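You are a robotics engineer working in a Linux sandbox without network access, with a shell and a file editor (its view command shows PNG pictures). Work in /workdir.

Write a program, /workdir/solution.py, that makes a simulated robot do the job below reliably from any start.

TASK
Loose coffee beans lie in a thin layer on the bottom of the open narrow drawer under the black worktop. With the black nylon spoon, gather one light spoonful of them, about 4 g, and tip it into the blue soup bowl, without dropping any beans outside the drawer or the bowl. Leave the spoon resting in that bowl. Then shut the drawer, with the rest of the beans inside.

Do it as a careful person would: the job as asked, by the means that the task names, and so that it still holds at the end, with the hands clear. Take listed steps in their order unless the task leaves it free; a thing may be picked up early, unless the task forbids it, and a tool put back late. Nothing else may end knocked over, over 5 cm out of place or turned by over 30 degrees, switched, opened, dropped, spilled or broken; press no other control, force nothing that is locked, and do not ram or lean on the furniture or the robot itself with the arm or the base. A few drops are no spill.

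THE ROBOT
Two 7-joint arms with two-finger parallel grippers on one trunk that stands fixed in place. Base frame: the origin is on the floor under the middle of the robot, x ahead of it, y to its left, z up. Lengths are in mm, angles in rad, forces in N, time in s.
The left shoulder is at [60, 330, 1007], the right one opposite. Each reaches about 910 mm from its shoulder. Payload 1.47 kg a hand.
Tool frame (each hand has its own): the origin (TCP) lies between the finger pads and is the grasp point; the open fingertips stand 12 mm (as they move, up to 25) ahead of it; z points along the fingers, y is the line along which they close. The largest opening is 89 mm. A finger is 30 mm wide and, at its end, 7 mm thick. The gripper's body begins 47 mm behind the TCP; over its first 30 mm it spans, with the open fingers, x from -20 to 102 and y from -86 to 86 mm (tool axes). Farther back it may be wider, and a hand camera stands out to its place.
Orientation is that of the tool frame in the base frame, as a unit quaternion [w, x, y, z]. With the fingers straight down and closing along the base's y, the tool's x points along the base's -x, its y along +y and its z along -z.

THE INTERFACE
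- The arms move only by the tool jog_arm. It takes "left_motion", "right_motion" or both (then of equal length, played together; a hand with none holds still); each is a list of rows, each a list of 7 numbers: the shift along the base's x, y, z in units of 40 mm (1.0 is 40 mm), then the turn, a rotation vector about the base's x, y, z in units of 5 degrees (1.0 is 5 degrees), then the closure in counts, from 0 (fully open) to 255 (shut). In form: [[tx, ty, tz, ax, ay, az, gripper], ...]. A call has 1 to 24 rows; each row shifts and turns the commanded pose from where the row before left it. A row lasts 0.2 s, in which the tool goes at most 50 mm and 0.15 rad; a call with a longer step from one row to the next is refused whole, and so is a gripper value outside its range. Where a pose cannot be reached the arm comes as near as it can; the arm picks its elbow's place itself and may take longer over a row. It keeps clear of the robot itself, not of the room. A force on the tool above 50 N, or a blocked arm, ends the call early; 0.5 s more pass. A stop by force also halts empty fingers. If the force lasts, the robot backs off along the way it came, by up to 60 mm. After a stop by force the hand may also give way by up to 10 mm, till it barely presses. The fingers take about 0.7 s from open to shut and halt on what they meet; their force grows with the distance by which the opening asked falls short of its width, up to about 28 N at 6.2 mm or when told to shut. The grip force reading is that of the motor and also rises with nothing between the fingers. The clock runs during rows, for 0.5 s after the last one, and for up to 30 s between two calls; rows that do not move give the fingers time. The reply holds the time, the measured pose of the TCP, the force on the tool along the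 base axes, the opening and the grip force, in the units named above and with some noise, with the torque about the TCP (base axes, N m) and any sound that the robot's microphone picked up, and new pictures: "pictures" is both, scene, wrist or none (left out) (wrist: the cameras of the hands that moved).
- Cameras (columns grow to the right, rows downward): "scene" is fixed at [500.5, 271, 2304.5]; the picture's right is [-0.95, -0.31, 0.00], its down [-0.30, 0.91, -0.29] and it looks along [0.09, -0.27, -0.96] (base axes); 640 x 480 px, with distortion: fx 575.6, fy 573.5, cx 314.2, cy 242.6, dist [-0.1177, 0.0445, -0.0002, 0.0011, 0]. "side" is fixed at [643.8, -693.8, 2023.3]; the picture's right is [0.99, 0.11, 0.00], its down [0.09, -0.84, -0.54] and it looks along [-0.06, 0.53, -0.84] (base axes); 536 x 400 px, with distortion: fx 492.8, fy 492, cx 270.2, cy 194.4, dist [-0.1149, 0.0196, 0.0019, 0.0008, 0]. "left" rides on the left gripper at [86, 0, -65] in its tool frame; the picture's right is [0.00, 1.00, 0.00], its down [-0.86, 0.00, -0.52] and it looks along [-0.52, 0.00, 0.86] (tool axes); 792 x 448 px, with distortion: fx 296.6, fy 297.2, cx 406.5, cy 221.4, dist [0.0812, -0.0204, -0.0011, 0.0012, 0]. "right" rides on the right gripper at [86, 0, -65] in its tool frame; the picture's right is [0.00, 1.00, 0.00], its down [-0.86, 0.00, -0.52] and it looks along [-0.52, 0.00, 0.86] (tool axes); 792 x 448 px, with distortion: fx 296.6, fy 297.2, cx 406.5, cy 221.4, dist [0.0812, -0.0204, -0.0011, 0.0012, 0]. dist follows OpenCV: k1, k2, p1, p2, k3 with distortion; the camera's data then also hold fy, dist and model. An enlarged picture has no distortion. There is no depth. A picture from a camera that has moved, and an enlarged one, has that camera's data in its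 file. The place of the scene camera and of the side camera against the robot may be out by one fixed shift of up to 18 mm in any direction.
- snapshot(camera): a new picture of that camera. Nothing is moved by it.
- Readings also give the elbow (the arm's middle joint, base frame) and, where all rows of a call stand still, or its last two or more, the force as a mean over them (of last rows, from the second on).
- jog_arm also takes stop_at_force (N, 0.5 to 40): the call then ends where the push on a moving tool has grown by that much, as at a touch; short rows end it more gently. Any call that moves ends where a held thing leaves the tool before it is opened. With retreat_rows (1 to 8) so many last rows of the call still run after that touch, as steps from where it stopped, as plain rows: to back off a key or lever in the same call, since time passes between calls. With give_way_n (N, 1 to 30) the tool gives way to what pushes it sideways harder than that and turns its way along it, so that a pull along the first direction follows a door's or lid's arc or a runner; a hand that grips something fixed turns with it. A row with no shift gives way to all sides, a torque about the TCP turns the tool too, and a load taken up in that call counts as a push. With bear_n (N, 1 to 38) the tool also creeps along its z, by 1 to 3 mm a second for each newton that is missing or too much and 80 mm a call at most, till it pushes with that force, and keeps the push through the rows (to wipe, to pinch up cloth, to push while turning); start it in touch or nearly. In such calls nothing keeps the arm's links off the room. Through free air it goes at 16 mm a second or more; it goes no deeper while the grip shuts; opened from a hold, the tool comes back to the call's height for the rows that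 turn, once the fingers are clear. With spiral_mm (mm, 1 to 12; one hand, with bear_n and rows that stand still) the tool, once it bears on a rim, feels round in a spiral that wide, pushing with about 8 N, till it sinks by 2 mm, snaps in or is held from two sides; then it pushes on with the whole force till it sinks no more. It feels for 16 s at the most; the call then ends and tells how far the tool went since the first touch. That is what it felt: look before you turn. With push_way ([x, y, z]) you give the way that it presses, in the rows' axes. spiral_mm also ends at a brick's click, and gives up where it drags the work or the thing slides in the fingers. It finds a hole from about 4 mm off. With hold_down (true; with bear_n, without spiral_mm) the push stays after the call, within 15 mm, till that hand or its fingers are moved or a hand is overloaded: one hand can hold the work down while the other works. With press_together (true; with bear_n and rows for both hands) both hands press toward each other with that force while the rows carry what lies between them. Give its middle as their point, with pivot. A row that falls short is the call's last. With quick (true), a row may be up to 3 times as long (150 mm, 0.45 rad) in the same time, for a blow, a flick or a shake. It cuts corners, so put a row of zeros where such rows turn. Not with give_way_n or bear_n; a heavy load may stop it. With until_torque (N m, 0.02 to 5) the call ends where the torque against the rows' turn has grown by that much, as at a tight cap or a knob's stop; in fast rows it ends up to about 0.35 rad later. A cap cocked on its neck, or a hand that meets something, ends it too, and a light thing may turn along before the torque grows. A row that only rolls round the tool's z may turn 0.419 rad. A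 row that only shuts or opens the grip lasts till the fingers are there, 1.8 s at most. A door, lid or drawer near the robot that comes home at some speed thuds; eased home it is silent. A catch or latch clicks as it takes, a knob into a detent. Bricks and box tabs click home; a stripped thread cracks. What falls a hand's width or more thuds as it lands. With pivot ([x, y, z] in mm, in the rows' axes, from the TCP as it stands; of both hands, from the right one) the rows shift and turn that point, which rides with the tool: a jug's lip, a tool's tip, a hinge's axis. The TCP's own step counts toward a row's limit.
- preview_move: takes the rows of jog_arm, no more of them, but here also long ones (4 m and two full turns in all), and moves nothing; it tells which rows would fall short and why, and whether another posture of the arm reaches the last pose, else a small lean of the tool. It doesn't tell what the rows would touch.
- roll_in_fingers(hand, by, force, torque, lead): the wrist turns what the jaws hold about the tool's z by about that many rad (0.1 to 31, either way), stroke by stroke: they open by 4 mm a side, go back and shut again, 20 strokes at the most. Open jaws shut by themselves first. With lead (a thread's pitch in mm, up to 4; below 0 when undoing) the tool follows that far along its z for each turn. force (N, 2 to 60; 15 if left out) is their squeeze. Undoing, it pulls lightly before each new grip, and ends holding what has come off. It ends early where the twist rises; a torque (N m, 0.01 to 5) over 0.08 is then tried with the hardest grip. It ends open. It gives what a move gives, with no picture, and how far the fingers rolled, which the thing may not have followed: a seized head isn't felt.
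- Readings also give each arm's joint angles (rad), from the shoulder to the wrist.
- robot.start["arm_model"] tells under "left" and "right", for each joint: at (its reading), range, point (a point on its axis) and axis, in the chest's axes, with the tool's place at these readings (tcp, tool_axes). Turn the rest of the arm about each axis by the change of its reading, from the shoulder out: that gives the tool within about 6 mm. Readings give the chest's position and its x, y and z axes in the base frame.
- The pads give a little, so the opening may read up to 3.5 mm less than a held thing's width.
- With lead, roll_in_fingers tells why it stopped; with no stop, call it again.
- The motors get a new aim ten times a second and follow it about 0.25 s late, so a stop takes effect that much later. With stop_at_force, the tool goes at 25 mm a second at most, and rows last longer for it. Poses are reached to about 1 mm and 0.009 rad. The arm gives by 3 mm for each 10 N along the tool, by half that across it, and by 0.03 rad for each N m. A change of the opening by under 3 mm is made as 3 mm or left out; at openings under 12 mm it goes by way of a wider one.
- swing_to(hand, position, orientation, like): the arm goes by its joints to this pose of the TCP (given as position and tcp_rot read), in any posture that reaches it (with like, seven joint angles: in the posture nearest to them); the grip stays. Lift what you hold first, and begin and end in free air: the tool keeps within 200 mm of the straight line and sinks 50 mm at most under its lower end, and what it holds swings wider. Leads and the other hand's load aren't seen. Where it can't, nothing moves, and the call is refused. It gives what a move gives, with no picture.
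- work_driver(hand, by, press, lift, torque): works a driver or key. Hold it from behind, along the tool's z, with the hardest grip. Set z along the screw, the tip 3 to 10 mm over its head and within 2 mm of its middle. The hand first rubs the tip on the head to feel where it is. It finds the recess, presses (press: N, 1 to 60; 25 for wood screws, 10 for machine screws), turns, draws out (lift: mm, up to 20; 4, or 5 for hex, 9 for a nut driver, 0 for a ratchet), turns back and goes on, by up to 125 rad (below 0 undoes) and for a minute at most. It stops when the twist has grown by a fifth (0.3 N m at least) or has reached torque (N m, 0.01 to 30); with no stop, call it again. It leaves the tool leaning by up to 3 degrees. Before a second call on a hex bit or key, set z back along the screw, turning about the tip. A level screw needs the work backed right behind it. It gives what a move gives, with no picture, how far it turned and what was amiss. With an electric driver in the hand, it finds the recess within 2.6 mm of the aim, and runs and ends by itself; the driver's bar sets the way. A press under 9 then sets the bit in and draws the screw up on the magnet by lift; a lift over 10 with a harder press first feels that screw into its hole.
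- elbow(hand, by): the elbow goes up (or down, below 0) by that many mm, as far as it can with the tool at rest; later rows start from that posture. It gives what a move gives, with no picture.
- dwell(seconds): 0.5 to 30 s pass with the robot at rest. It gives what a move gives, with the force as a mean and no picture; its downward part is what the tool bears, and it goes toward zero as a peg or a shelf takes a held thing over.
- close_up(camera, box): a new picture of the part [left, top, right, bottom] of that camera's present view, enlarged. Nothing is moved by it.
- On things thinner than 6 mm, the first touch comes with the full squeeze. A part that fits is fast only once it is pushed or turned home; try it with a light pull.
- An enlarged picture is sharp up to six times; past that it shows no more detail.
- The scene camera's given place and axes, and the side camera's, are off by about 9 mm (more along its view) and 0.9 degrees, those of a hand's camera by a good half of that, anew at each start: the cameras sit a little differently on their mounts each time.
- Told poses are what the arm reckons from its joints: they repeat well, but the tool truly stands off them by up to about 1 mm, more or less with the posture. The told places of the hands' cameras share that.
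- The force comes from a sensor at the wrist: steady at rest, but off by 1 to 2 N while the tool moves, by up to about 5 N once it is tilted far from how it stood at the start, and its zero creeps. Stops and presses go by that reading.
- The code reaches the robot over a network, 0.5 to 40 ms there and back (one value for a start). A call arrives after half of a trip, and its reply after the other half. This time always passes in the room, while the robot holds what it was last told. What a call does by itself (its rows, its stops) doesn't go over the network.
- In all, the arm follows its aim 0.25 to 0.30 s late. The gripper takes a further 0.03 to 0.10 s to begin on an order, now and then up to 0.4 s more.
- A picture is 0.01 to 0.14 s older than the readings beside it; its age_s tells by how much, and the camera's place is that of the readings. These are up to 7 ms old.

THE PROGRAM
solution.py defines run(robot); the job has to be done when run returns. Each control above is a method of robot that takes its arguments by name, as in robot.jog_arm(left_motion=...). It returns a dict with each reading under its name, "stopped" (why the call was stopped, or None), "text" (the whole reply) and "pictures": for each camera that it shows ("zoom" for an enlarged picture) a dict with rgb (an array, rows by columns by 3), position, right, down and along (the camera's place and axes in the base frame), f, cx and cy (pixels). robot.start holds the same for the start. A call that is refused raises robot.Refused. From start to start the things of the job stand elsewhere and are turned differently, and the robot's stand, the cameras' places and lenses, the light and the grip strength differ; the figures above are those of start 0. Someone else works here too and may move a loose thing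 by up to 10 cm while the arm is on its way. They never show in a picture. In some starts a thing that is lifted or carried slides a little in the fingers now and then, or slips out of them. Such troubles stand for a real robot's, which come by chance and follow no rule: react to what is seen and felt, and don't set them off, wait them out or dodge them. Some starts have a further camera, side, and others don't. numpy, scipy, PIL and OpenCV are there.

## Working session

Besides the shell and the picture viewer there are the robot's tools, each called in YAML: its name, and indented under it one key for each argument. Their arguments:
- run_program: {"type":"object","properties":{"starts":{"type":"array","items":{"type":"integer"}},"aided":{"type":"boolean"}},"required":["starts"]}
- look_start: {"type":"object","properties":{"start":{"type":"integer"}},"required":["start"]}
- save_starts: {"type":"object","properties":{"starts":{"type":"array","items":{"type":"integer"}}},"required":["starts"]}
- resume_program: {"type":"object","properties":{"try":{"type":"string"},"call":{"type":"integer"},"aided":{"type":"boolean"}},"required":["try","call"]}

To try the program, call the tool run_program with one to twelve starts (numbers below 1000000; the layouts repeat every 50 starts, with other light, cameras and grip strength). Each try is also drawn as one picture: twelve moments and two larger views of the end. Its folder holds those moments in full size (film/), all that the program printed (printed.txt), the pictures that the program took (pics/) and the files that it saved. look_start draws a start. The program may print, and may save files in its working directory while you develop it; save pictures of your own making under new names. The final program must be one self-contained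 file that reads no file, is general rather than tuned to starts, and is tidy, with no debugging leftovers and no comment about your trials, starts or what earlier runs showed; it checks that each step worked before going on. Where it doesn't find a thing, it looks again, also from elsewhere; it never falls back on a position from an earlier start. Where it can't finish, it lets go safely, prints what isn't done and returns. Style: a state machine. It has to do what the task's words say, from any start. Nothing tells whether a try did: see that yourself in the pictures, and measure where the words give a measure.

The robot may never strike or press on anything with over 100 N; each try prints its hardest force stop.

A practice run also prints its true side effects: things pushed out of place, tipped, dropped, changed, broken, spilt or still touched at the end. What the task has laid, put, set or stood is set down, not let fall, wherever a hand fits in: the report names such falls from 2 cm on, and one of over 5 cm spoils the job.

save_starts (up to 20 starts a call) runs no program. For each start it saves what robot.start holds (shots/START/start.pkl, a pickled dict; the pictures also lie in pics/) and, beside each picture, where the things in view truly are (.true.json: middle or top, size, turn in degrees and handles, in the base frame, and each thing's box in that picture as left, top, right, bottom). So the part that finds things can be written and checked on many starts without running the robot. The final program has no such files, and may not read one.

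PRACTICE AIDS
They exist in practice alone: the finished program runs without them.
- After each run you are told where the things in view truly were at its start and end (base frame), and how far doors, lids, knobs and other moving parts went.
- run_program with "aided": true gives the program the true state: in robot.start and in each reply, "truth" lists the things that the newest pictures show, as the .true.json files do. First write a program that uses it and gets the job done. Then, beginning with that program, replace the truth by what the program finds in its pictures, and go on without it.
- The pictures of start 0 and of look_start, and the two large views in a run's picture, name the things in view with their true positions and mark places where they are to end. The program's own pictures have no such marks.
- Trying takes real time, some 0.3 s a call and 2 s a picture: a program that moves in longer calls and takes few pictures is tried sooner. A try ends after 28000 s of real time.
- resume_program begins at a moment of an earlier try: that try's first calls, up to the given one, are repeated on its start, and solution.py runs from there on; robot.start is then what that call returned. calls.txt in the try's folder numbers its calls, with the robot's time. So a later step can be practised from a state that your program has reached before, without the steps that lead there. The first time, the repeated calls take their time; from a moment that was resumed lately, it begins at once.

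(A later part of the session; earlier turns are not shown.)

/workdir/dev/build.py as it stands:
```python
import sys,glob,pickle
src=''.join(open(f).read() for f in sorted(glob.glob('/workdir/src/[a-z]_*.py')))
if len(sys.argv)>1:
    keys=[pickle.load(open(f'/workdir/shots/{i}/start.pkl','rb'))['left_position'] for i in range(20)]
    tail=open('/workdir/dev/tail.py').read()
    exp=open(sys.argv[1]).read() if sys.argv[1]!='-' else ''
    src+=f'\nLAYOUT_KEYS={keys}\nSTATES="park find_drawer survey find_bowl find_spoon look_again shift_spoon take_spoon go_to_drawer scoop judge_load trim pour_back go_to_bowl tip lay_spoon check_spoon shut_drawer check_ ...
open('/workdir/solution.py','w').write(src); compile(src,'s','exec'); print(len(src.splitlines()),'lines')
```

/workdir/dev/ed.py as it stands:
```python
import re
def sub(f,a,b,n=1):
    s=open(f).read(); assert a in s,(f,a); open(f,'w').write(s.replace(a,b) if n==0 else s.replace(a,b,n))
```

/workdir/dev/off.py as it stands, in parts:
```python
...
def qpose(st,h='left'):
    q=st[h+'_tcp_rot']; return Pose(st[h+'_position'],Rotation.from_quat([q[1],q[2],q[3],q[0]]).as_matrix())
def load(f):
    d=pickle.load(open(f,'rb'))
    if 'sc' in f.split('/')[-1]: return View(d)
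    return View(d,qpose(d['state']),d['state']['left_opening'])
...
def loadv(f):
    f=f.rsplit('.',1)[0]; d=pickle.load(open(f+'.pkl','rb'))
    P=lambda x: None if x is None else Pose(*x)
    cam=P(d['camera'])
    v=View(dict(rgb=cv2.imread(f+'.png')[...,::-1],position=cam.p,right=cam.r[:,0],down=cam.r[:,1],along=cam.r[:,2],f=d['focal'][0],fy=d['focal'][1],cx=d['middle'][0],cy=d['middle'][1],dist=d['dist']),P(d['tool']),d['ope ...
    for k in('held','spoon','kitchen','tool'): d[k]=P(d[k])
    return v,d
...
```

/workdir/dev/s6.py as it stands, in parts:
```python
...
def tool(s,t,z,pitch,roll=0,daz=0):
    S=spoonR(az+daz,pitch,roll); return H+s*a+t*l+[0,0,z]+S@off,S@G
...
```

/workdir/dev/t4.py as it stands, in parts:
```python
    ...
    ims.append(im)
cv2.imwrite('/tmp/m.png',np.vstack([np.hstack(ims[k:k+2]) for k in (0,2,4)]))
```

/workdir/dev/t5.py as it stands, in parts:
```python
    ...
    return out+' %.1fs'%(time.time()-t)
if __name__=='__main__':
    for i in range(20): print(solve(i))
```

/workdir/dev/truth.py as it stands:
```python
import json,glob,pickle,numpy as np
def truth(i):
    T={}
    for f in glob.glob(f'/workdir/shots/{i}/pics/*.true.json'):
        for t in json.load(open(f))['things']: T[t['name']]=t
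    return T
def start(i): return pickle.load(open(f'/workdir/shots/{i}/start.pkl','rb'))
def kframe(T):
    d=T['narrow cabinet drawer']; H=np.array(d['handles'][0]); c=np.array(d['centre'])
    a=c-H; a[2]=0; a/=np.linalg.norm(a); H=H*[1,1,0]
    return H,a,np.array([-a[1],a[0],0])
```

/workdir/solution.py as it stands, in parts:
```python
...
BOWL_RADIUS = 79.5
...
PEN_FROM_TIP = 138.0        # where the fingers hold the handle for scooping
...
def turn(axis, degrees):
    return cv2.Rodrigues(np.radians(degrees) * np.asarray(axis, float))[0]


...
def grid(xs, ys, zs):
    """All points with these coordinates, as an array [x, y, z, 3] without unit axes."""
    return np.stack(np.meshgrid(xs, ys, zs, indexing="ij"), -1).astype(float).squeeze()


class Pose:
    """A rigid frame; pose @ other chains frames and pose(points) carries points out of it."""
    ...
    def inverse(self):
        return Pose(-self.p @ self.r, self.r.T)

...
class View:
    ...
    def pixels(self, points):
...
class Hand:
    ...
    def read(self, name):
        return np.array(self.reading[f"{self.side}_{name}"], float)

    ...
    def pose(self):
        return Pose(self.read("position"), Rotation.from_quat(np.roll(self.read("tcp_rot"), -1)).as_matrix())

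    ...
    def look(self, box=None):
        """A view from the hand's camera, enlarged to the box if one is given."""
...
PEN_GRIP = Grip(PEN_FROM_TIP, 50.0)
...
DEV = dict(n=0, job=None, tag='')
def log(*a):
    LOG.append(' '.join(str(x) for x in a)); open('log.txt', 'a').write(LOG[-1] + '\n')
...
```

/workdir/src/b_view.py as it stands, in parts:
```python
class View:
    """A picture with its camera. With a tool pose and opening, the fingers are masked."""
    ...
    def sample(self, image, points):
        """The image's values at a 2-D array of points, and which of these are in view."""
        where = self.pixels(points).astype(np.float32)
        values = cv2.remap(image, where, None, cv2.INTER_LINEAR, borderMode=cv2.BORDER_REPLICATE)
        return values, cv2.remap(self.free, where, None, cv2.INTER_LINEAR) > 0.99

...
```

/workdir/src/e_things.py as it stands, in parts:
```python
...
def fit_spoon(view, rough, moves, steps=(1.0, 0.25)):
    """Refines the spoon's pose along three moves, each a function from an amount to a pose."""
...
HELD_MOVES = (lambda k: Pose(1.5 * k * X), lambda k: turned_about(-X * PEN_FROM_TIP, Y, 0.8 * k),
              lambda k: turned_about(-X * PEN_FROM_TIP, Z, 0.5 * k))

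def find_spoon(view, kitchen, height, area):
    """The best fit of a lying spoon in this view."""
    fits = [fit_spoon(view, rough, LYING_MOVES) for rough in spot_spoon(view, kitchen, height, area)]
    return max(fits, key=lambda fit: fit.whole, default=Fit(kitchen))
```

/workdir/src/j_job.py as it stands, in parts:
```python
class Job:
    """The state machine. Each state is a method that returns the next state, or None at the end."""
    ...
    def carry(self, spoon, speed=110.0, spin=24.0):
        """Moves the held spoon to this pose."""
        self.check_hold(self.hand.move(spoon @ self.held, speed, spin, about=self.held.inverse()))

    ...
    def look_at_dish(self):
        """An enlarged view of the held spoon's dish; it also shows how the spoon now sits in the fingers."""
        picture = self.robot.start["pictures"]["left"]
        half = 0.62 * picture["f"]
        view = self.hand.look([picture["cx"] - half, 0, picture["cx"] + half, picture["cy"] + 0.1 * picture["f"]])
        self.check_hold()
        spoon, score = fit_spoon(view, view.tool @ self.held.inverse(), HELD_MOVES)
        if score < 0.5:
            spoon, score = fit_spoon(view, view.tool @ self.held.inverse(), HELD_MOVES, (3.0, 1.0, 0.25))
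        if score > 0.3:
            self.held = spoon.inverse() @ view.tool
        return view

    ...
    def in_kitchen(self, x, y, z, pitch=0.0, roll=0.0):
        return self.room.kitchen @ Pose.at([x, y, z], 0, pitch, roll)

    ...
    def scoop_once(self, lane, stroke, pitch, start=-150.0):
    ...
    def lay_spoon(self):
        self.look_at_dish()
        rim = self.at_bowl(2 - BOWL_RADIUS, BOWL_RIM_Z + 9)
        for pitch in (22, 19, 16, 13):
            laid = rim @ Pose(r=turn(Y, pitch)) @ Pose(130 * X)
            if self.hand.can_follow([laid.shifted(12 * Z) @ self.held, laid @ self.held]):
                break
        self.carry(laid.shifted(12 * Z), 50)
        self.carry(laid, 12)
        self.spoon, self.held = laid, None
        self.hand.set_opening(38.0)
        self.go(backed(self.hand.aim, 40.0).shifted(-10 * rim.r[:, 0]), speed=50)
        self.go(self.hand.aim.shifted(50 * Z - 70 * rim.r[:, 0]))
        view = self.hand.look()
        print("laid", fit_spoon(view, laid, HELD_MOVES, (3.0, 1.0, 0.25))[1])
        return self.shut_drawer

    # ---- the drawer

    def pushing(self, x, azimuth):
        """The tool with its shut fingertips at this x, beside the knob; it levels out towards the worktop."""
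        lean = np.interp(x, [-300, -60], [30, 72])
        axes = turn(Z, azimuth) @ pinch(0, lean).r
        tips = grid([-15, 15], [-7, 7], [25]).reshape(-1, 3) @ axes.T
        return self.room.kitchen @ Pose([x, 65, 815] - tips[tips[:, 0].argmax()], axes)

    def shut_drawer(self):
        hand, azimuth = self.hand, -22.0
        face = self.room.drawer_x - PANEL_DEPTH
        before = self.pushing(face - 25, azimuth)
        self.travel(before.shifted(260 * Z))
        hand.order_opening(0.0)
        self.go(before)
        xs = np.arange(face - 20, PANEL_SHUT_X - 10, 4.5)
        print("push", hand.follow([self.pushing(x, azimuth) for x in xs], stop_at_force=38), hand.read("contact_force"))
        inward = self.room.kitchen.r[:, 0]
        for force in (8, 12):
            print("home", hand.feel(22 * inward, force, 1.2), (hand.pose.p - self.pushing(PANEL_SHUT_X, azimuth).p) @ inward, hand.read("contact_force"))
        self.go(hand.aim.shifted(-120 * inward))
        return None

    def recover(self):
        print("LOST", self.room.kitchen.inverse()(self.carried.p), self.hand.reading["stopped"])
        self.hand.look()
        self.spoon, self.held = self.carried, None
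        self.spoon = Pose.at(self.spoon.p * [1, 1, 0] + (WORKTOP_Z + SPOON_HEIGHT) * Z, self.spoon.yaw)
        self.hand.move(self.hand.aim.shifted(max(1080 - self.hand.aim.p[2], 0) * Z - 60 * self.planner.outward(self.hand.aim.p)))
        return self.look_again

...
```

```bash
cd /workdir && cat > /tmp/a.py <<'E'
exec(open('dev/ed.py').read())
f='src/j_job.py'
sub(f,'''        spoon, score = fit_spoon(view, view.tool @ self.held.inverse(), HELD_MOVES)
        if score < 0.5:
            spoon, score = fit_spoon(view, view.tool @ self.held.inverse(), HELD_MOVES, (3.0, 1.0, 0.25))
        if score > 0.3:
            self.held = spoon.inverse() @ view.tool
        return view''','''        fit = fit_held_spoon(view, view.tool @ self.held.inverse())
        if fit.visible > 0.35:
            self.held = fit.pose.inverse() @ view.tool
        return view''')
sub('src/e_things.py','''def find_spoon(view''','''def fit_held_spoon(view, expected):
    """The spoon in the fingers. It tilts there easily, so a slide is believed only where it is plain."""
    fit = max((fit_spoon(view, expected, HELD_MOVES, steps) for steps in ((1.0, 0.25), (3.0, 1.0, 0.25))),
              key=lambda fit: fit.visible)
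    if abs(expected.inverse()(fit.pose(-X * PEN_FROM_TIP))[0] + PEN_FROM_TIP) > 3.0:
        return fit
    tilted = fit_spoon(view, expected, (lambda k: Pose(0.3 * k * Y),) + HELD_MOVES[1:], (3.0, 1.0, 0.25))
    return tilted if tilted.visible > 0.8 * fit.visible else fit


def find_spoon(view''')
sub(f,'''        for pitch in (22, 19, 16, 13):
            laid = rim @ Pose(r=turn(Y, pitch)) @ Pose(130 * X)''','''        for pitch in range(24, 9, -2):
            laid = rim @ Pose(r=turn(Y, pitch)) @ Pose((150 - 0.7 * pitch) * X)''')
sub(f,'''        print("laid", fit_spoon(view, laid, HELD_MOVES, (3.0, 1.0, 0.25))[1])
''','''        self.look_into_bowl(view)
''')
sub(f,'''    # ---- the drawer
''','''    def look_into_bowl(self, view):
        """An enlarged view of the bowl, which this view shows."""
        corners = view.pixels(self.room.bowl + grid([-1, 1], [-1, 1], [0]).reshape(-1, 3) * BOWL_RADIUS)
        size = view.rgb.shape[1::-1]
        return self.hand.look([*np.clip(corners.min(0), 0, size), *np.clip(corners.max(0), 0, size)])

    # ---- the drawer
''')
s=open(f).read().replace('print("push"','log("push"').replace('print("home"','log("home"').replace('print("LOST"','log("LOST"'); open(f,'w').write(s)
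E
python3 /tmp/a.py
cat > dev/x1.py <<'E'
def _scoop(self):
    stroke, pitch = [(40,28),(30,28),(50,28),(30,20),(40,20),(50,20),(20,28)][DEV['layout']%7]
    log('scoop',stroke,pitch)
    self.scoop_once(0.0, stroke, pitch, -140.)
    self.look_at_dish()
    self.carry(self.in_kitchen(-50, 0, 900), 45, 10); self.look_at_dish()
    self.carry(self.in_kitchen(-40, 0, 1040), 45, 10); self.look_at_dish()
    return self.go_to_bowl
Job.scoop=_scoop
E
cat > /tmp/b.py <<'E'
exec(open('dev/off.py').read())
for f in sorted(glob.glob('runs/015_start6/*.pkl')):
    v,d=loadv(f)
    if v.focal[0]<400: continue
    t=time.time(); fit=fit_held_spoon(v,v.tool@PEN_GRIP.held.inverse())
    e=PEN_GRIP.held@v.tool.inverse()@fit.pose
    print(f[-14:],'%.2f %.2f'%fit[1:],e.p,'%.2fs'%(time.time()-t))
E
python3 /tmp/b.py; python3 dev/build.py dev/x1.py; python3 -m pyflakes solution.py 2>&1 | head; cat dev/t3.py; python3 dev/t3.py 2>&1 | tail -14
```

```text
take_spoon.pkl 0.33 0.87 [-0.07 -0.3  -2.89] 0.53s
6/08_scoop.pkl 0.09 0.44 [-0.03 -0.53 -2.89] 0.53s
6/09_scoop.pkl 0.11 0.55 [-0.03 -0.98 -2.89] 0.53s
6/10_scoop.pkl 0.23 0.62 [-0.04 -0.15 -1.93] 0.52s
6/11_scoop.pkl 0.19 0.60 [-0.02 -0.98 -2.41] 0.55s
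rt6/14_tip.pkl 0.28 0.88 [-0.04 -0.53 -3.37] 0.52s
rt6/15_tip.pkl 0.27 0.87 [-0.02 -1.81 -1.93] 0.52s
_lay_spoon.pkl 0.24 0.82 [-0.04  0.31 -2.89] 0.52s
1256 lines
python3.13: No module named pyflakes
exec(open('dev/off.py').read())
for i in S12:
    K=kitchen_true(i); T=truth(i)
    V=[load(f'runs/012_start{i}/v{n}.pkl') for n in range(4)]
    t=time.time(); print(i,end=' '); M=calibrate(V[1:],K); t1=time.time()-t
    for v in V: v.camera=v.camera@M
    f,s=spot_drawer(V[0]); m=measure_drawer(V[0],f); k=measure_worktop(V[1:],m); e=K.inverse()@k; print('(%.1f %.1f %.1f)'%(e.p[0],e.p[1],e.yaw),end=' ')
    sp=T['nylon spoon']; S=Pose.at(sp['centre'],sp['yaw']+90)@Pose([100,0,4])
    for v in V[1:]+[load(f'runs/012_start{i}/sc.pkl')]:
        t=time.time(); p,s=find_spoon(v,K,922,((0,500),(-120,760)))
        e=S.inverse()@p@Pose([-100,0,0]); print(' %.2f (%.1f %.1f %.1f)'%(s,e.p[0]+100,e.p[1],e.yaw),end=' |')
    print()
print(t1,time.time()-t)
0 (0.9 -1.0 -0.1) Traceback (most recent call last):
  File "/workdir/dev/t3.py", line 10, in <module>
    t=time.time(); p,s=find_spoon(v,K,922,((0,500),(-120,760)))
                   ^^^
ValueError: too many values to unpack (expected 2)
```

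```bash
cd /workdir && sed -i 's/p,s=find_spoon(v,K,922/p,s,_=find_spoon(v,K,923/' dev/t3.py && python3 dev/t3.py 2>&1 | tail -14
```

```text
0 (0.9 -1.0 -0.1)  0.35 (-165.2 -164.6 81.9) | 0.83 (-0.3 -1.0 0.1) | 0.80 (-0.3 -0.3 -0.1) | 0.61 (11.4 -12.5 -0.5) |
1 (1.0 1.1 0.1)  0.35 (-344.4 379.4 20.7) | 0.29 (-269.1 -242.0 74.7) | 0.76 (1.4 1.9 -0.1) | 0.50 (10.4 -2.0 0.5) |
2 (-0.6 0.5 0.1)  0.37 (-218.8 213.8 21.6) | 0.90 (1.1 -0.5 0.2) | 0.79 (1.1 0.3 -0.2) | 0.59 (-16.9 -12.1 0.2) |
5 (-1.2 3.1 0.2)  0.42 (48.8 -339.9 157.7) | 0.64 (-2.3 2.1 0.1) | 0.90 (-1.6 1.5 0.3) | 0.42 (-6.8 -10.1 -1.1) |
8 (1.6 3.1 0.3)  0.34 (-144.4 -400.7 111.9) | 0.69 (1.5 -0.0 0.7) | 0.28 (-172.8 -405.7 84.1) | 0.37 (-1.8 -2.4 -0.3) |
9 (-2.2 1.7 0.2)  0.35 (103.7 -410.5 145.9) | 0.91 (-1.4 0.3 0.1) | 0.39 (-1.0 -0.2 0.3) | 0.69 (17.4 -16.0 -0.3) |
11 (-0.3 0.8 -0.1)  0.60 (-1.0 -0.3 -0.0) | 0.44 (-1.2 0.5 -0.2) | 0.86 (-0.8 0.2 -0.4) | 0.63 (15.3 -3.3 1.0) |
12 (1.1 -0.1 -0.1)  0.37 (346.3 222.7 84.7) | 0.74 (-0.1 -1.2 0.3) | 0.74 (-0.6 -1.3 0.7) | 0.56 (-3.1 -14.1 -0.5) |
13 (1.0 1.5 0.2)  0.41 (-424.7 -191.2 102.6) | 0.82 (-0.2 0.2 -0.4) | 0.10 (-78.9 -1.3 -177.6) | 0.67 (-9.2 -17.5 0.2) |
15 (-1.7 1.3 0.0)  0.38 (213.9 -237.0 -149.9) | 0.69 (-0.5 -0.5 0.1) | 0.70 (-0.1 -0.8 0.5) | 0.34 (13.6 6.0 -1.3) |
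16 (1.7 2.2 0.5)  0.25 (-393.4 118.6 49.0) | 0.88 (1.9 -0.0 -0.6) | 0.86 (1.6 0.6 -0.8) | 0.70 (-10.1 -0.3 -0.6) |
19 (1.7 1.4 0.2)  0.59 (0.0 -0.7 -0.7) | 0.78 (-1.1 0.0 0.5) | 0.41 (-0.3 -0.7 0.1) | 0.45 (-5.8 7.4 0.9) |
0.28359079360961914 3.8366119861602783
```

run_program:
  starts: [0,1,2,3,4,5,6,8,12,13]
  aided: true

```text
start 0: the program ran to its end; ended at 189 s after 94 calls; force stops 0; side effects: none; picture: runs/016_start0/film.png
truly, at the start (base frame, mm): nylon spoon middle [861.0, 111.0, 919.0], turned 18.0 degrees; narrow cabinet drawer middle [444.0, -163.0, 767.0], slid to 420.0 (shut 0.0, open 430.0); soup bowl middle [731.0, -197.0, 943.0], turned 64.0 degrees
truly, at the end (base frame, mm): nylon spoon middle [693.0, -168.0, 964.0], turned -127.0 degrees; narrow cabinet drawer middle [862.0, -117.0, 767.0], slid to -0.0 (shut 0.0, open 430.0); soup bowl middle [731.0, -197.0, 943.0], turned 64.0 degrees; dishwasher start button middle [595.0, 65.0, 805.0], slid to -0.0 (shut 0.0, open 2.0); dishwasher dry button middle [591.0, 99.0, 805.0], slid to -0.0 (shut 0.0, open 2.0); dishwasher cycle button middle [588.0, 129.0, 812.0], slid to -0.0 (shut 0.0, open 2.0); sign slider middle [567.0, 267.0, 599.0], slid to -0.0 (shut 0.0, open 88.0); front left burner knob middle [635.0, -484.0, 842.0], turned to 0.0 degrees (shut 0.0, open 200.0); narrow cabinet door middle [675.0, -137.0, 409.0], turned to 0.0 degrees (shut 0.0, open 100.0)
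truly, parts that move: narrow cabinet drawer slides from 0 (shut) to 430 (open) mm: 420 at the start, -0 to 420 on the way, -0 at the end; dishwasher cycle button slides from 0 (shut) to 2 (open) mm: -0 at the start, -0 to -0 on the way, -0 at the end; dishwasher dry button slides from 0 (shut) to 2 (open) mm: -0 at the start, -0 to -0 on the way, -0 at the end; dishwasher start button slides from 0 (shut) to 2 (open) mm: -0 at the start, -0 to -0 on the way, -0 at the end; front left burner knob turns from 0 (shut) to 200 (open) degrees: 0 at the start, 0 to 0 on the way, 0 at the end; foil box lid turns from 0 (shut) to 130 (open) degrees: 58 at the start, 58 to 58 on the way, 58 at the end; sign slider slides from 0 (shut) to 88 (open) mm: -0 at the start, -0 to -0 on the way, -0 at the end; back left burner knob turns from 0 (shut) to 200 (open) degrees: 0 at the start, 0 to 0 on the way, 0 at the end
 shift L take drawer scoop bowl tip lay shut_drawer t=189 wall=824

start 1: the program ran to its end; ended at 190 s after 92 calls; force stops 0; side effects: none; picture: runs/016_start1/film.png
truly, at the start (base frame, mm): nylon spoon middle [749.0, 426.0, 919.0], turned 84.0 degrees; narrow cabinet drawer middle [433.0, -132.0, 767.0], slid to 420.0 (shut 0.0, open 430.0); soup bowl middle [724.0, 115.0, 943.0], turned 33.0 degrees
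truly, at the end (base frame, mm): nylon spoon middle [679.0, 130.0, 963.0], turned -108.0 degrees; narrow cabinet drawer middle [852.0, -106.0, 767.0], slid to -0.0 (shut 0.0, open 430.0); soup bowl middle [724.0, 115.0, 943.0], turned 33.0 degrees; dishwasher start button middle [594.0, 89.0, 805.0], slid to -0.0 (shut 0.0, open 2.0); dishwasher dry button middle [592.0, 123.0, 805.0], slid to -0.0 (shut 0.0, open 2.0); sign slider middle [576.0, 292.0, 599.0], slid to -0.0 (shut 0.0, open 88.0); front left burner knob middle [609.0, -461.0, 842.0], turned to 0.0 degrees (shut 0.0, open 200.0); narrow cabinet door middle [665.0, -117.0, 409.0], turned to 0.0 degrees (shut 0.0, open 100.0)
truly, parts that move: narrow cabinet drawer slides from 0 (shut) to 430 (open) mm: 420 at the start, -0 to 420 on the way, -0 at the end; dishwasher cycle button slides from 0 (shut) to 2 (open) mm: -0 at the start, -0 to -0 on the way, -0 at the end; dishwasher dry button slides from 0 (shut) to 2 (open) mm: -0 at the start, -0 to -0 on the way, -0 at the end; dishwasher start button slides from 0 (shut) to 2 (open) mm: -0 at the start, -0 to -0 on the way, -0 at the end; front left burner knob turns from 0 (shut) to 200 (open) degrees: 0 at the start, 0 to 0 on the way, 0 at the end; foil box lid turns from 0 (shut) to 130 (open) degrees: 58 at the start, 58 to 58 on the way, 58 at the end; sign slider slides from 0 (shut) to 88 (open) mm: -0 at the start, -0 to -0 on the way, -0 at the end; back left burner knob turns from 0 (shut) to 200 (open) degrees: 0 at the start, 0 to 0 on the way, 0 at the end
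 shift L take drawer scoop bowl tip lay shut_drawer t=190 wall=806

start 2: the program ran to its end; ended at 194 s after 93 calls; force stops 0; side effects: none; picture: runs/016_start2/film.png
truly, at the start (base frame, mm): nylon spoon middle [850.0, 223.0, 919.0], turned 86.0 degrees; narrow cabinet drawer middle [446.0, -170.0, 767.0], slid to 420.0 (shut 0.0, open 430.0); soup bowl middle [792.0, -134.0, 943.0], turned -87.0 degrees
truly, at the end (base frame, mm): nylon spoon middle [750.0, -108.0, 964.0], turned -122.0 degrees; narrow cabinet drawer middle [864.0, -130.0, 767.0], slid to -0.0 (shut 0.0, open 430.0); soup bowl middle [792.0, -134.0, 943.0], turned -87.0 degrees; dishwasher start button middle [600.0, 56.0, 805.0], slid to -0.0 (shut 0.0, open 2.0); dishwasher dry button middle [596.0, 90.0, 805.0], slid to -0.0 (shut 0.0, open 2.0); dishwasher cycle button middle [594.0, 120.0, 812.0], slid to -0.0 (shut 0.0, open 2.0); sign slider middle [574.0, 258.0, 599.0], slid to -0.0 (shut 0.0, open 88.0); front left burner knob middle [634.0, -493.0, 842.0], turned to 0.0 degrees (shut 0.0, open 200.0); narrow cabinet door middle [677.0, -148.0, 409.0], turned to 0.0 degrees (shut 0.0, open 100.0)
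truly, parts that move: narrow cabinet drawer slides from 0 (shut) to 430 (open) mm: 420 at the start, -0 to 420 on the way, -0 at the end; dishwasher cycle button slides from 0 (shut) to 2 (open) mm: -0 at the start, -0 to -0 on the way, -0 at the end; dishwasher dry button slides from 0 (shut) to 2 (open) mm: -0 at the start, -0 to -0 on the way, -0 at the end; dishwasher start button slides from 0 (shut) to 2 (open) mm: -0 at the start, -0 to -0 on the way, -0 at the end; front left burner knob turns from 0 (shut) to 200 (open) degrees: 0 at the start, 0 to 0 on the way, 0 at the end; foil box lid turns from 0 (shut) to 130 (open) degrees: 58 at the start, 58 to 58 on the way, 58 at the end; sign slider slides from 0 (shut) to 88 (open) mm: -0 at the start, -0 to -0 on the way, -0 at the end; back left burner knob turns from 0 (shut) to 200 (open) degrees: 0 at the start, 0 to 0 on the way, 0 at the end
 shift L take drawer scoop bowl tip lay shut_drawer t=194 wall=870

start 3: the program ran to its end; ended at 149 s after 71 calls; force stops 0; side effects: none; picture: runs/016_start3/film.png
truly, at the start (base frame, mm): nylon spoon middle [841.0, 386.0, 919.0], turned -139.0 degrees; narrow cabinet drawer middle [424.0, -128.0, 767.0], slid to 420.0 (shut 0.0, open 430.0); soup bowl middle [790.0, 36.0, 943.0], turned 101.0 degrees
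truly, at the end (base frame, mm): nylon spoon middle [748.0, 52.0, 963.0], turned -113.0 degrees; narrow cabinet drawer middle [844.0, -111.0, 767.0], slid to -0.0 (shut 0.0, open 430.0); soup bowl middle [790.0, 36.0, 943.0], turned 101.0 degrees; dishwasher start button middle [590.0, 89.0, 805.0], slid to -0.0 (shut 0.0, open 2.0); dishwasher cycle button middle [588.0, 153.0, 812.0], slid to -0.0 (shut 0.0, open 2.0); sign slider middle [576.0, 293.0, 599.0], slid to -0.0 (shut 0.0, open 88.0); front left burner knob middle [593.0, -461.0, 842.0], turned to 0.0 degrees (shut 0.0, open 200.0); narrow cabinet door middle [656.0, -118.0, 409.0], turned to 0.0 degrees (shut 0.0, open 100.0)
truly, parts that move: narrow cabinet drawer slides from 0 (shut) to 430 (open) mm: 420 at the start, 0 to 420 on the way, -0 at the end; dishwasher cycle button slides from 0 (shut) to 2 (open) mm: -0 at the start, -0 to -0 on the way, -0 at the end; dishwasher dry button slides from 0 (shut) to 2 (open) mm: -0 at the start, -0 to -0 on the way, -0 at the end; dishwasher start button slides from 0 (shut) to 2 (open) mm: -0 at the start, -0 to -0 on the way, -0 at the end; front left burner knob turns from 0 (shut) to 200 (open) degrees: 0 at the start, 0 to 0 on the way, 0 at the end; foil box lid turns from 0 (shut) to 130 (open) degrees: 58 at the start, 58 to 58 on the way, 58 at the end; sign slider slides from 0 (shut) to 88 (open) mm: -0 at the start, -0 to -0 on the way, -0 at the end; back left burner knob turns from 0 (shut) to 200 (open) degrees: 0 at the start, 0 to 0 on the way, 0 at the end
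 take drawer scoop bowl tip lay shut_drawer t=149 wall=681

start 4: the program ran to its end; ended at 334 s after 176 calls; force stops 0; side effects: none; picture: runs/016_start4/film.png
truly, at the start (base frame, mm): nylon spoon middle [890.0, 166.0, 919.0], turned 113.0 degrees; narrow cabinet drawer middle [503.0, -200.0, 767.0], slid to 420.0 (shut 0.0, open 430.0); soup bowl middle [801.0, -47.0, 943.0], turned -1.0 degrees
truly, at the end (base frame, mm): nylon spoon middle [757.0, -24.0, 964.0], turned -117.0 degrees; narrow cabinet drawer middle [920.0, -248.0, 767.0], slid to -0.0 (shut 0.0, open 430.0); soup bowl middle [801.0, -47.0, 943.0], turned -1.0 degrees; dishwasher start button middle [700.0, -11.0, 805.0], slid to -0.0 (shut 0.0, open 2.0); dishwasher dry button middle [704.0, 23.0, 805.0], slid to -0.0 (shut 0.0, open 2.0); dishwasher cycle button middle [708.0, 53.0, 812.0], slid to -0.0 (shut 0.0, open 2.0); sign slider middle [718.0, 192.0, 599.0], slid to -0.0 (shut 0.0, open 88.0); front left burner knob middle [617.0, -555.0, 842.0], turned to 0.0 degrees (shut 0.0, open 200.0); narrow cabinet door middle [733.0, -226.0, 409.0], turned to 0.0 degrees (shut 0.0, open 100.0)
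truly, parts that move: narrow cabinet drawer slides from 0 (shut) to 430 (open) mm: 420 at the start, -0 to 420 on the way, -0 at the end; dishwasher cycle button slides from 0 (shut) to 2 (open) mm: -0 at the start, -0 to -0 on the way, -0 at the end; dishwasher dry button slides from 0 (shut) to 2 (open) mm: -0 at the start, -0 to -0 on the way, -0 at the end; dishwasher start button slides from 0 (shut) to 2 (open) mm: -0 at the start, -0 to -0 on the way, -0 at the end; front left burner knob turns from 0 (shut) to 200 (open) degrees: 0 at the start, 0 to 0 on the way, 0 at the end; sign slider slides from 0 (shut) to 88 (open) mm: -0 at the start, -0 to -0 on the way, -0 at the end; foil box lid turns from 0 (shut) to 130 (open) degrees: 58 at the start, 58 to 58 on the way, 58 at the end; back left burner knob turns from 0 (shut) to 200 (open) degrees: 0 at the start, 0 to 0 on the way, 0 at the end
 shift L shift L shift L shift L shift L shift L take drawer scoop bowl tip lay shut_drawer t=334 wall=1217

start 5: the program ran to its end; ended at 160 s after 76 calls; force stops 0; side effects: none; picture: runs/016_start5/film.png
truly, at the start (base frame, mm): nylon spoon middle [481.0, 574.0, 919.0], turned 5.0 degrees; narrow cabinet drawer middle [456.0, 137.0, 767.0], slid to 420.0 (shut 0.0, open 430.0); soup bowl middle [714.0, 290.0, 943.0], turned 40.0 degrees
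truly, at the end (base frame, mm): nylon spoon middle [665.0, 293.0, 964.0], turned -93.0 degrees; narrow cabinet drawer middle [760.0, 427.0, 767.0], slid to -0.0 (shut 0.0, open 430.0); soup bowl middle [714.0, 290.0, 943.0], turned 40.0 degrees; sign slider middle [292.0, 553.0, 599.0], slid to -0.0 (shut 0.0, open 88.0); front left burner knob middle [802.0, -2.0, 842.0], turned to 0.0 degrees (shut 0.0, open 200.0); narrow cabinet door middle [623.0, 297.0, 409.0], turned to 0.0 degrees (shut 0.0, open 100.0)
truly, parts that move: narrow cabinet drawer slides from 0 (shut) to 430 (open) mm: 420 at the start, -0 to 420 on the way, -0 at the end; dishwasher start button slides from 0 (shut) to 2 (open) mm: -0 at the start, -0 to -0 on the way, -0 at the end; dishwasher dry button slides from 0 (shut) to 2 (open) mm: -0 at the start, -0 to -0 on the way, -0 at the end; dishwasher cycle button slides from 0 (shut) to 2 (open) mm: -0 at the start, -0 to -0 on the way, -0 at the end; front left burner knob turns from 0 (shut) to 200 (open) degrees: 0 at the start, 0 to 0 on the way, 0 at the end; foil box lid turns from 0 (shut) to 130 (open) degrees: 58 at the start, 58 to 58 on the way, 58 at the end; sign slider slides from 0 (shut) to 88 (open) mm: -0 at the start, -0 to -0 on the way, -0 at the end; back left burner knob turns from 0 (shut) to 200 (open) degrees: 0 at the start, 0 to 0 on the way, 0 at the end
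 take drawer scoop bowl tip lay shut_drawer t=160 wall=710

start 6: the program ran to its end; ended at 150 s after 72 calls; force stops 0; side effects: none; picture: runs/016_start6/film.png
truly, at the start (base frame, mm): nylon spoon middle [781.0, 243.0, 919.0], turned -42.0 degrees; narrow cabinet drawer middle [427.0, -95.0, 767.0], slid to 420.0 (shut 0.0, open 430.0); soup bowl middle [757.0, -125.0, 943.0], turned 139.0 degrees
truly, at the end (base frame, mm): nylon spoon middle [719.0, -97.0, 962.0], turned -121.0 degrees; narrow cabinet drawer middle [846.0, -61.0, 767.0], slid to -0.0 (shut 0.0, open 430.0); soup bowl middle [757.0, -125.0, 943.0], turned 139.0 degrees; dishwasher start button middle [584.0, 129.0, 805.0], slid to -0.0 (shut 0.0, open 2.0); sign slider middle [562.0, 332.0, 599.0], slid to -0.0 (shut 0.0, open 88.0); front left burner knob middle [610.0, -421.0, 842.0], turned to 0.0 degrees (shut 0.0, open 200.0); narrow cabinet door middle [659.0, -76.0, 409.0], turned to 0.0 degrees (shut 0.0, open 100.0)
truly, parts that move: narrow cabinet drawer slides from 0 (shut) to 430 (open) mm: 420 at the start, -0 to 420 on the way, -0 at the end; dishwasher cycle button slides from 0 (shut) to 2 (open) mm: -0 at the start, -0 to -0 on the way, -0 at the end; dishwasher dry button slides from 0 (shut) to 2 (open) mm: -0 at the start, -0 to -0 on the way, -0 at the end; dishwasher start button slides from 0 (shut) to 2 (open) mm: -0 at the start, -0 to -0 on the way, -0 at the end; front left burner knob turns from 0 (shut) to 200 (open) degrees: 0 at the start, 0 to 0 on the way, 0 at the end; foil box lid turns from 0 (shut) to 130 (open) degrees: 58 at the start, 58 to 58 on the way, 58 at the end; sign slider slides from 0 (shut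) to 88 (open) mm: -0 at the start, -0 to -0 on the way, -0 at the end; back left burner knob turns from 0 (shut) to 200 (open) degrees: 0 at the start, 0 to 0 on the way, 0 at the end
 take drawer scoop bowl tip lay shut_drawer t=150 wall=687

start 8: the program ran to its end; ended at 191 s after 95 calls; force stops 0; side effects: none; picture: runs/016_start8/film.png
truly, at the start (base frame, mm): nylon spoon middle [723.0, 231.0, 919.0], turned -14.0 degrees; narrow cabinet drawer middle [441.0, -47.0, 767.0], slid to 420.0 (shut 0.0, open 430.0); soup bowl middle [832.0, -55.0, 943.0], turned -117.0 degrees
truly, at the end (base frame, mm): nylon spoon middle [788.0, -32.0, 964.0], turned -117.0 degrees; narrow cabinet drawer middle [859.0, -94.0, 767.0], slid to -0.0 (shut 0.0, open 430.0); soup bowl middle [832.0, -55.0, 943.0], turned -117.0 degrees; dishwasher start button middle [639.0, 143.0, 805.0], slid to -0.0 (shut 0.0, open 2.0); dishwasher dry button middle [642.0, 177.0, 805.0], slid to -0.0 (shut 0.0, open 2.0); dishwasher cycle button middle [646.0, 206.0, 812.0], slid to -0.0 (shut 0.0, open 2.0); sign slider middle [655.0, 346.0, 599.0], slid to -0.0 (shut 0.0, open 88.0); front left burner knob middle [558.0, -402.0, 842.0], turned to 0.0 degrees (shut 0.0, open 200.0); narrow cabinet door middle [672.0, -72.0, 409.0], turned to 0.0 degrees (shut 0.0, open 100.0)
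truly, parts that move: narrow cabinet drawer slides from 0 (shut) to 430 (open) mm: 420 at the start, 0 to 420 on the way, -0 at the end; dishwasher start button slides from 0 (shut) to 2 (open) mm: -0 at the start, -0 to -0 on the way, -0 at the end; dishwasher dry button slides from 0 (shut) to 2 (open) mm: -0 at the start, -0 to -0 on the way, -0 at the end; dishwasher cycle button slides from 0 (shut) to 2 (open) mm: -0 at the start, -0 to -0 on the way, -0 at the end; front left burner knob turns from 0 (shut) to 200 (open) degrees: 0 at the start, 0 to 0 on the way, 0 at the end; foil box lid turns from 0 (shut) to 130 (open) degrees: 58 at the start, 58 to 58 on the way, 58 at the end; sign slider slides from 0 (shut) to 88 (open) mm: -0 at the start, -0 to -0 on the way, -0 at the end; back left burner knob turns from 0 (shut) to 200 (open) degrees: 0 at the start, 0 to 0 on the way, 0 at the end
 shift L take drawer scoop bowl tip lay shut_drawer t=191 wall=822

start 12: the program ran to its end; ended at 230 s after 112 calls; force stops 0; side effects: none; picture: runs/016_start12/film.png
truly, at the start (base frame, mm): nylon spoon middle [866.0, 254.0, 919.0], turned 165.0 degrees; narrow cabinet drawer middle [379.0, -186.0, 767.0], slid to 420.0 (shut 0.0, open 430.0); soup bowl middle [784.0, -56.0, 943.0], turned -88.0 degrees
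truly, at the end (base frame, mm): nylon spoon middle [743.0, -33.0, 963.0], turned -116.0 degrees; narrow cabinet drawer middle [799.0, -179.0, 767.0], slid to -0.0 (shut 0.0, open 430.0); soup bowl middle [784.0, -56.0, 943.0], turned -88.0 degrees; dishwasher start button middle [549.0, 27.0, 805.0], slid to -0.0 (shut 0.0, open 2.0); dishwasher cycle button middle [548.0, 91.0, 812.0], slid to -0.0 (shut 0.0, open 2.0); sign slider middle [540.0, 231.0, 599.0], slid to -0.0 (shut 0.0, open 88.0); front left burner knob middle [540.0, -523.0, 842.0], turned to 0.0 degrees (shut 0.0, open 200.0); narrow cabinet door middle [611.0, -182.0, 409.0], turned to 0.0 degrees (shut 0.0, open 100.0)
truly, parts that move: narrow cabinet drawer slides from 0 (shut) to 430 (open) mm: 420 at the start, -0 to 420 on the way, -0 at the end; dishwasher cycle button slides from 0 (shut) to 2 (open) mm: -0 at the start, -0 to -0 on the way, -0 at the end; dishwasher dry button slides from 0 (shut) to 2 (open) mm: -0 at the start, -0 to -0 on the way, -0 at the end; dishwasher start button slides from 0 (shut) to 2 (open) mm: -0 at the start, -0 to -0 on the way, -0 at the end; front left burner knob turns from 0 (shut) to 200 (open) degrees: 0 at the start, 0 to 0 on the way, 0 at the end; foil box lid turns from 0 (shut) to 130 (open) degrees: 58 at the start, 58 to 58 on the way, 58 at the end; sign slider slides from 0 (shut) to 88 (open) mm: -0 at the start, -0 to -0 on the way, -0 at the end; back left burner knob turns from 0 (shut) to 200 (open) degrees: 0 at the start, 0 to 0 on the way, 0 at the end
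 shift L shift L take drawer scoop bowl tip lay shut_drawer t=230 wall=958

start 13: the program ran to its end; ended at 184 s after 92 calls; force stops 0; side effects: none; picture: runs/016_start13/film.png
truly, at the start (base frame, mm): nylon spoon middle [544.0, 788.0, 919.0], turned 39.0 degrees; narrow cabinet drawer middle [455.0, 108.0, 767.0], slid to 420.0 (shut 0.0, open 430.0); soup bowl middle [714.0, 221.0, 943.0], turned 140.0 degrees; dishwasher cycle button middle [415.0, 431.0, 812.0], slid to -0.0 (shut 0.0, open 2.0); dishwasher dry button middle [434.0, 408.0, 805.0], slid to -0.0 (shut 0.0, open 2.0); dishwasher start button middle [456.0, 382.0, 805.0], slid to -0.0 (shut 0.0, open 2.0)
truly, at the end (base frame, mm): nylon spoon middle [666.0, 230.0, 964.0], turned -98.0 degrees; narrow cabinet drawer middle [779.0, 376.0, 767.0], slid to -0.0 (shut 0.0, open 430.0); soup bowl middle [714.0, 221.0, 943.0], turned 140.0 degrees; dishwasher dry button middle [434.0, 408.0, 805.0], slid to -0.0 (shut 0.0, open 2.0); dishwasher cycle button middle [415.0, 431.0, 812.0], slid to -0.0 (shut 0.0, open 2.0); sign slider middle [321.0, 535.0, 599.0], slid to -0.0 (shut 0.0, open 88.0); front left burner knob middle [791.0, -55.0, 842.0], turned to 0.0 degrees (shut 0.0, open 200.0); narrow cabinet door middle [634.0, 256.0, 409.0], turned to 0.0 degrees (shut 0.0, open 100.0)
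truly, parts that move: narrow cabinet drawer slides from 0 (shut) to 430 (open) mm: 420 at the start, -0 to 420 on the way, -0 at the end; dishwasher cycle button slides from 0 (shut) to 2 (open) mm: -0 at the start, -0 to -0 on the way, -0 at the end; dishwasher dry button slides from 0 (shut) to 2 (open) mm: -0 at the start, -0 to -0 on the way, -0 at the end; dishwasher start button slides from 0 (shut) to 2 (open) mm: -0 at the start, -0 to -0 on the way, -0 at the end; front left burner knob turns from 0 (shut) to 200 (open) degrees: 0 at the start, 0 to 0 on the way, 0 at the end; foil box lid turns from 0 (shut) to 130 (open) degrees: 58 at the start, 58 to 58 on the way, 58 at the end; sign slider slides from 0 (shut) to 88 (open) mm: -0 at the start, -0 to -0 on the way, -0 at the end; back left burner knob turns from 0 (shut) to 200 (open) degrees: 0 at the start, 0 to 0 on the way, 0 at the end
 shift L take drawer scoop bowl tip lay shut_drawer t=184 wall=790
```

```bash
cd /workdir && cat > dev/loads.py <<'E'
exec(open('dev/off.py').read())
def dishcrop(v,d,S=3):
    sp=v.tool@d['held'].inverse()
    pts=sp(grid(np.arange(14,-84,-1/S),np.arange(34,-34,-1/S),[0]))
    im,_=v.sample(v.rgb,pts); return (255*(im[...,::-1]/255)**0.7).astype(np.uint8).copy()
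if __name__=='__main__':
    cols=[]
    for R in sys.argv[1:]:
        fs=sorted(glob.glob(R+'/*_scoop.pkl'))[-1:]+sorted(glob.glob(R+'/*_tip.pkl'))[:1]+sorted(glob.glob(R+'/*_lay_spoon.pkl'))[:1]
        ims=[dishcrop(*loadv(f),2.3) for f in fs]
        w=ims[0].shape[1]
        b=cv2.imread(sorted(glob.glob(R+'/*_lay_spoon.png'))[-1]); b=(255*(cv2.resize(b,(w,w),interpolation=cv2.INTER_AREA)/255)**0.7).astype(np.uint8)
        cv2.putText(ims[0],R.split('start')[-1],(2,14),0,0.5,(0,255,255))
        cols.append(np.vstack(ims+[b]))
    cv2.imwrite('/tmp/m.png',np.hstack(cols))
E
python3 dev/loads.py runs/016_start{0,1,2,3,4,5,6,8,12,13}; for s in 0 1 2 3 4 5 6 8 12 13; do echo -n "$s: "; grep -E "^scoop|in hand|shift |heard|home" runs/016_start$s/log.txt | sed -e 's/in hand: slide//; s/tip z//; s/ y .*/;/; s/follow.*heard/heard/; s/err.*//; s/\[.*//' | tr -d '\n' | tr -s ' '| sed -E 's/(\.[0-9])[0-9]+/\1/g'; echo; done
```

```text
0:  shift (125, 55, 180, 12) -0.0 0.5;scoop 40 28 -0.0 -1.9; -0.0 1.9; -0.1 1.4; -0.1 -1.4; -0.1 2.4; -0.2 1.0; -0.2 0.5; heard: thud'] home True -1.6 home True -1.6 
1:  shift (125, 15, 180, 0) -0.0 0.5;scoop 30 28 -0.0 0.0; 3.3 -4.3; 3.2 -3.4; 3.2 -2.9; 3.2 -1.5; -0.2 2.9; -0.2 2.4; heard: thud'] home True -0.2 home True -0.2 
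2:  shift (105, 25, 180, 0) -0.0 -0.5;scoop 50 28 -0.0 -1.0; 2.9 -5.3; 2.8 -4.8; 6.3 -19.8; 1.8 -0.9; 1.8 -2.4; 1.7 -2.9; heard: thud'] home True -0.3 home True -0.3 
3:  -0.0 -1.0;scoop 30 20 -0.0 -1.0; -0.2 6.7; -0.1 5.8; 4.5 -0.8; 4.5 1.2; 0.3 5.5; 0.3 4.5; heard: thud'] home True -0.9 home True -0.9 
4:  shift (105, 55, 180, 0) shift (125, 55, 0, 48) shift (125, 35, 0, 60) shift (125, 45, 0, 48) shift (125, 45, 0, 36) shift (175, 35, 0, 24) -0.0 -1.4;scoop 40 20 -0.0 -0.5; 2.6 2.9; 2.6 3.4; 2.6 2.9; 2.5 2.9; 2.5 2.9; 2.5 2.4; heard: thud'] home True 0.9 home True 0.9 
5:  -0.0 0.5;scoop 50 20 -0.1 -1.4; -0.1 -1.4; -0.6 7.2; 5.6 -17.1; 1.1 2.2; 1.1 3.2; 1.1 2.2; heard: thud'] home True 0.7 home True 0.7 
6:  -0.0 -1.4;scoop 20 28 1.0 -3.7; 1.0 -3.7; 1.0 -3.2; 0.9 -2.3; 0.9 -2.8; 0.9 -2.3; 0.8 -3.7; heard: thud'] home True 1.4 home True 1.4 
8:  shift (125, 0, 0, 0) -0.0 -1.4;scoop 30 28 -0.1 -2.4; -0.1 -2.4; 0.7 -0.5; 0.5 -7.7; 0.7 -1.0; 0.7 -1.5; 0.7 -1.9; heard: thud'] home True -0.2 home True -0.0 
12:  shift (150, 55, 180, -24) shift (125, 55, 180, -12) -0.0 -0.5;scoop 50 20 -0.0 -2.4; -0.0 1.0; -0.0 2.4; -0.0 1.0; 2.2 1.0; 2.2 1.0; 2.2 0.0; heard: thud'] home True -0.8 home True -0.8 
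13:  shift (125, 0, 0, 0) -0.0 -0.5;scoop 20 28 -0.0 -1.4; -0.3 9.6; -0.2 7.2; 3.0 -2.6; 2.9 -6.0; 3.0 -3.1; 0.8 -0.2; heard: thud'] home True -1.9 home True -1.9 
```

View /tmp/m.png

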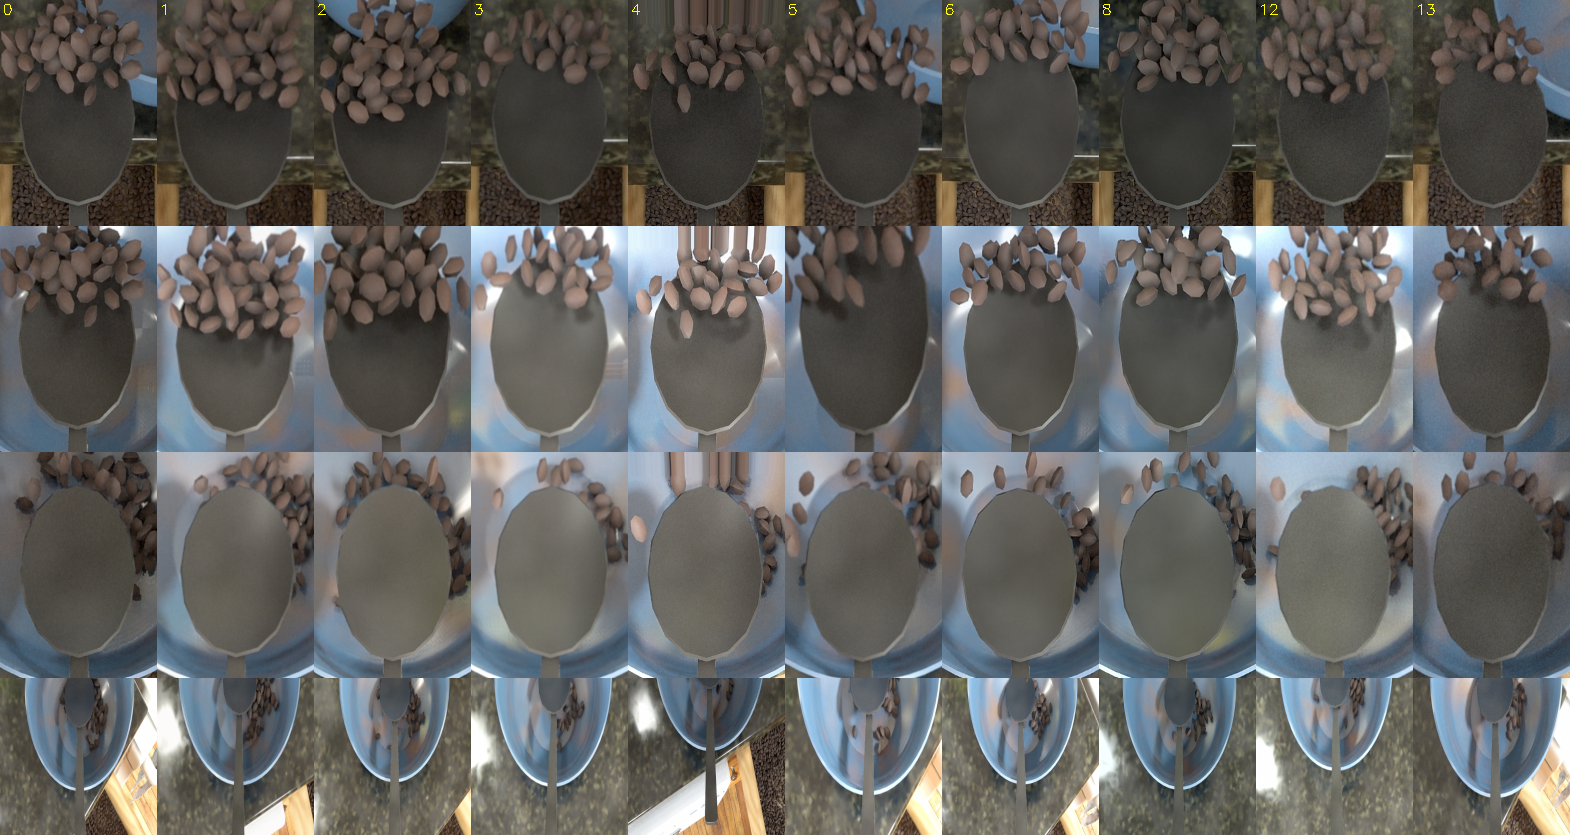

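```bash
cd /workdir && cat > /tmp/b.py <<'E'
exec(open('dev/off.py').read())
for i in range(20):
    s=pickle.load(open(f'shots/{i}/start.pkl','rb')); p=s['pictures']['left']; v=View(p); c=qpose(s).inverse()@v.camera
    v.camera=PEN_GRIP.held@c
    print(i,p['rgb'].shape[:2],round(p['f']),round(p['cy']),c.p.round(),'%.1f'%np.degrees(np.arcsin(c.r[0,2])),v.pixels(np.array([[0,0,0],[15,0,12]]))[:,1].round(),end=' | ' if i%2==0 else '\n')
E
python3 /tmp/b.py; sed -n '/STATE shift/,/STATE take/p' runs/016_start4/log.txt | grep -E "shift \(|shut|pic .*look_again|short|follow" | cut -c1-100 | sed 's/the force on.*//'
```

```text
0 (448, 792) 297 221 [ 87.  -1. -64.] -31.0 [54. 10.] | 1 (448, 792) 297 221 [ 87.  -1. -64.] -31.1 [53.  9.]
2 (448, 792) 297 221 [ 87.  -1. -64.] -31.2 [53.  9.] | 3 (448, 792) 297 221 [ 87.  -1. -64.] -31.1 [53.  9.]
4 (448, 792) 297 221 [ 87.  -1. -64.] -31.1 [53.  9.] | 5 (448, 792) 297 221 [ 87.  -1. -64.] -31.1 [53. 10.]
6 (448, 792) 297 221 [ 87.  -1. -64.] -31.1 [53. 10.] | 7 (448, 792) 297 221 [ 86.  -1. -64.] -31.0 [53. 10.]
8 (448, 792) 297 221 [ 87.  -1. -64.] -31.2 [53.  9.] | 9 (448, 792) 297 221 [ 87.  -1. -63.] -31.1 [54. 10.]
10 (448, 792) 297 221 [ 87.  -1. -64.] -31.2 [53.  9.] | 11 (448, 792) 297 221 [ 87.  -1. -64.] -31.1 [53. 10.]
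12 (448, 792) 297 221 [ 87.  -1. -64.] -31.1 [54. 10.] | 13 (448, 792) 297 221 [ 87.  -1. -64.] -31.2 [52.  9.]
14 (448, 792) 297 221 [ 87.  -1. -64.] -31.1 [54. 10.] | 15 (448, 792) 297 221 [ 87.  -1. -64.] -31.2 [52.  9.]
16 (448, 792) 297 221 [ 87.  -1. -64.] -31.1 [54. 10.] | 17 (448, 792) 297 221 [ 87.  -1. -64.] -31.2 [53.  9.]
18 (448, 792) 297 221 [ 87.  -1. -64.] -31.2 [53.  9.] | 19 (448, 792) 297 221 [ 87.  -1. -64.] -31.2 [52.  9.]
  shift (105, 55, 180, 0)
  follow: stopped in row 12 (left hand): 
  shut 9.9 [0.2 0.4 0.2] corner z 915.6
  pic 07_look_again ([819.0, 319.0, 919.0], 248.0, 0, [915.0, 923.0])
  shift (125, 55, 0, 48)
  follow: stopped in row 14 (left hand): 
  shut 0.0 [-0.9  0.1  5.7] corner z 920.4
  pic 10_look_again ([844.0, 329.0, 919.0], 256.0, 0, [915.0, 923.0])
  shift (125, 35, 0, 60)
  follow: stopped in row 19 (left hand): 
  shut 0.0 [-2.  -0.3  5.4] corner z 920.2
  pic 13_look_again ([860.0, 344.0, 919.0], 265.0, 0, [915.0, 923.0])
  shift (125, 45, 0, 48)
  pic 16_look_again ([823.0, 393.0, 919.0], 267.0, 0, [915.0, 923.0])
  shift (125, 45, 0, 36)
  follow: stopped in row 13 (left hand): 
  shut 0.0 [-1.   0.4  6.1] corner z 920.3
  pic 19_look_again ([813.0, 383.0, 919.0], -77.0, 0, [915.0, 923.0])
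  shift (175, 35, 0, 24)
  follow: stopped in row 13 (left hand): 
  shut 16.1 [-0.4  0.   3.4] corner z 918.5
  pic 22_look_again ([924.0, 364.0, 919.0], -15.0, 0, [915.0, 923.0])
```

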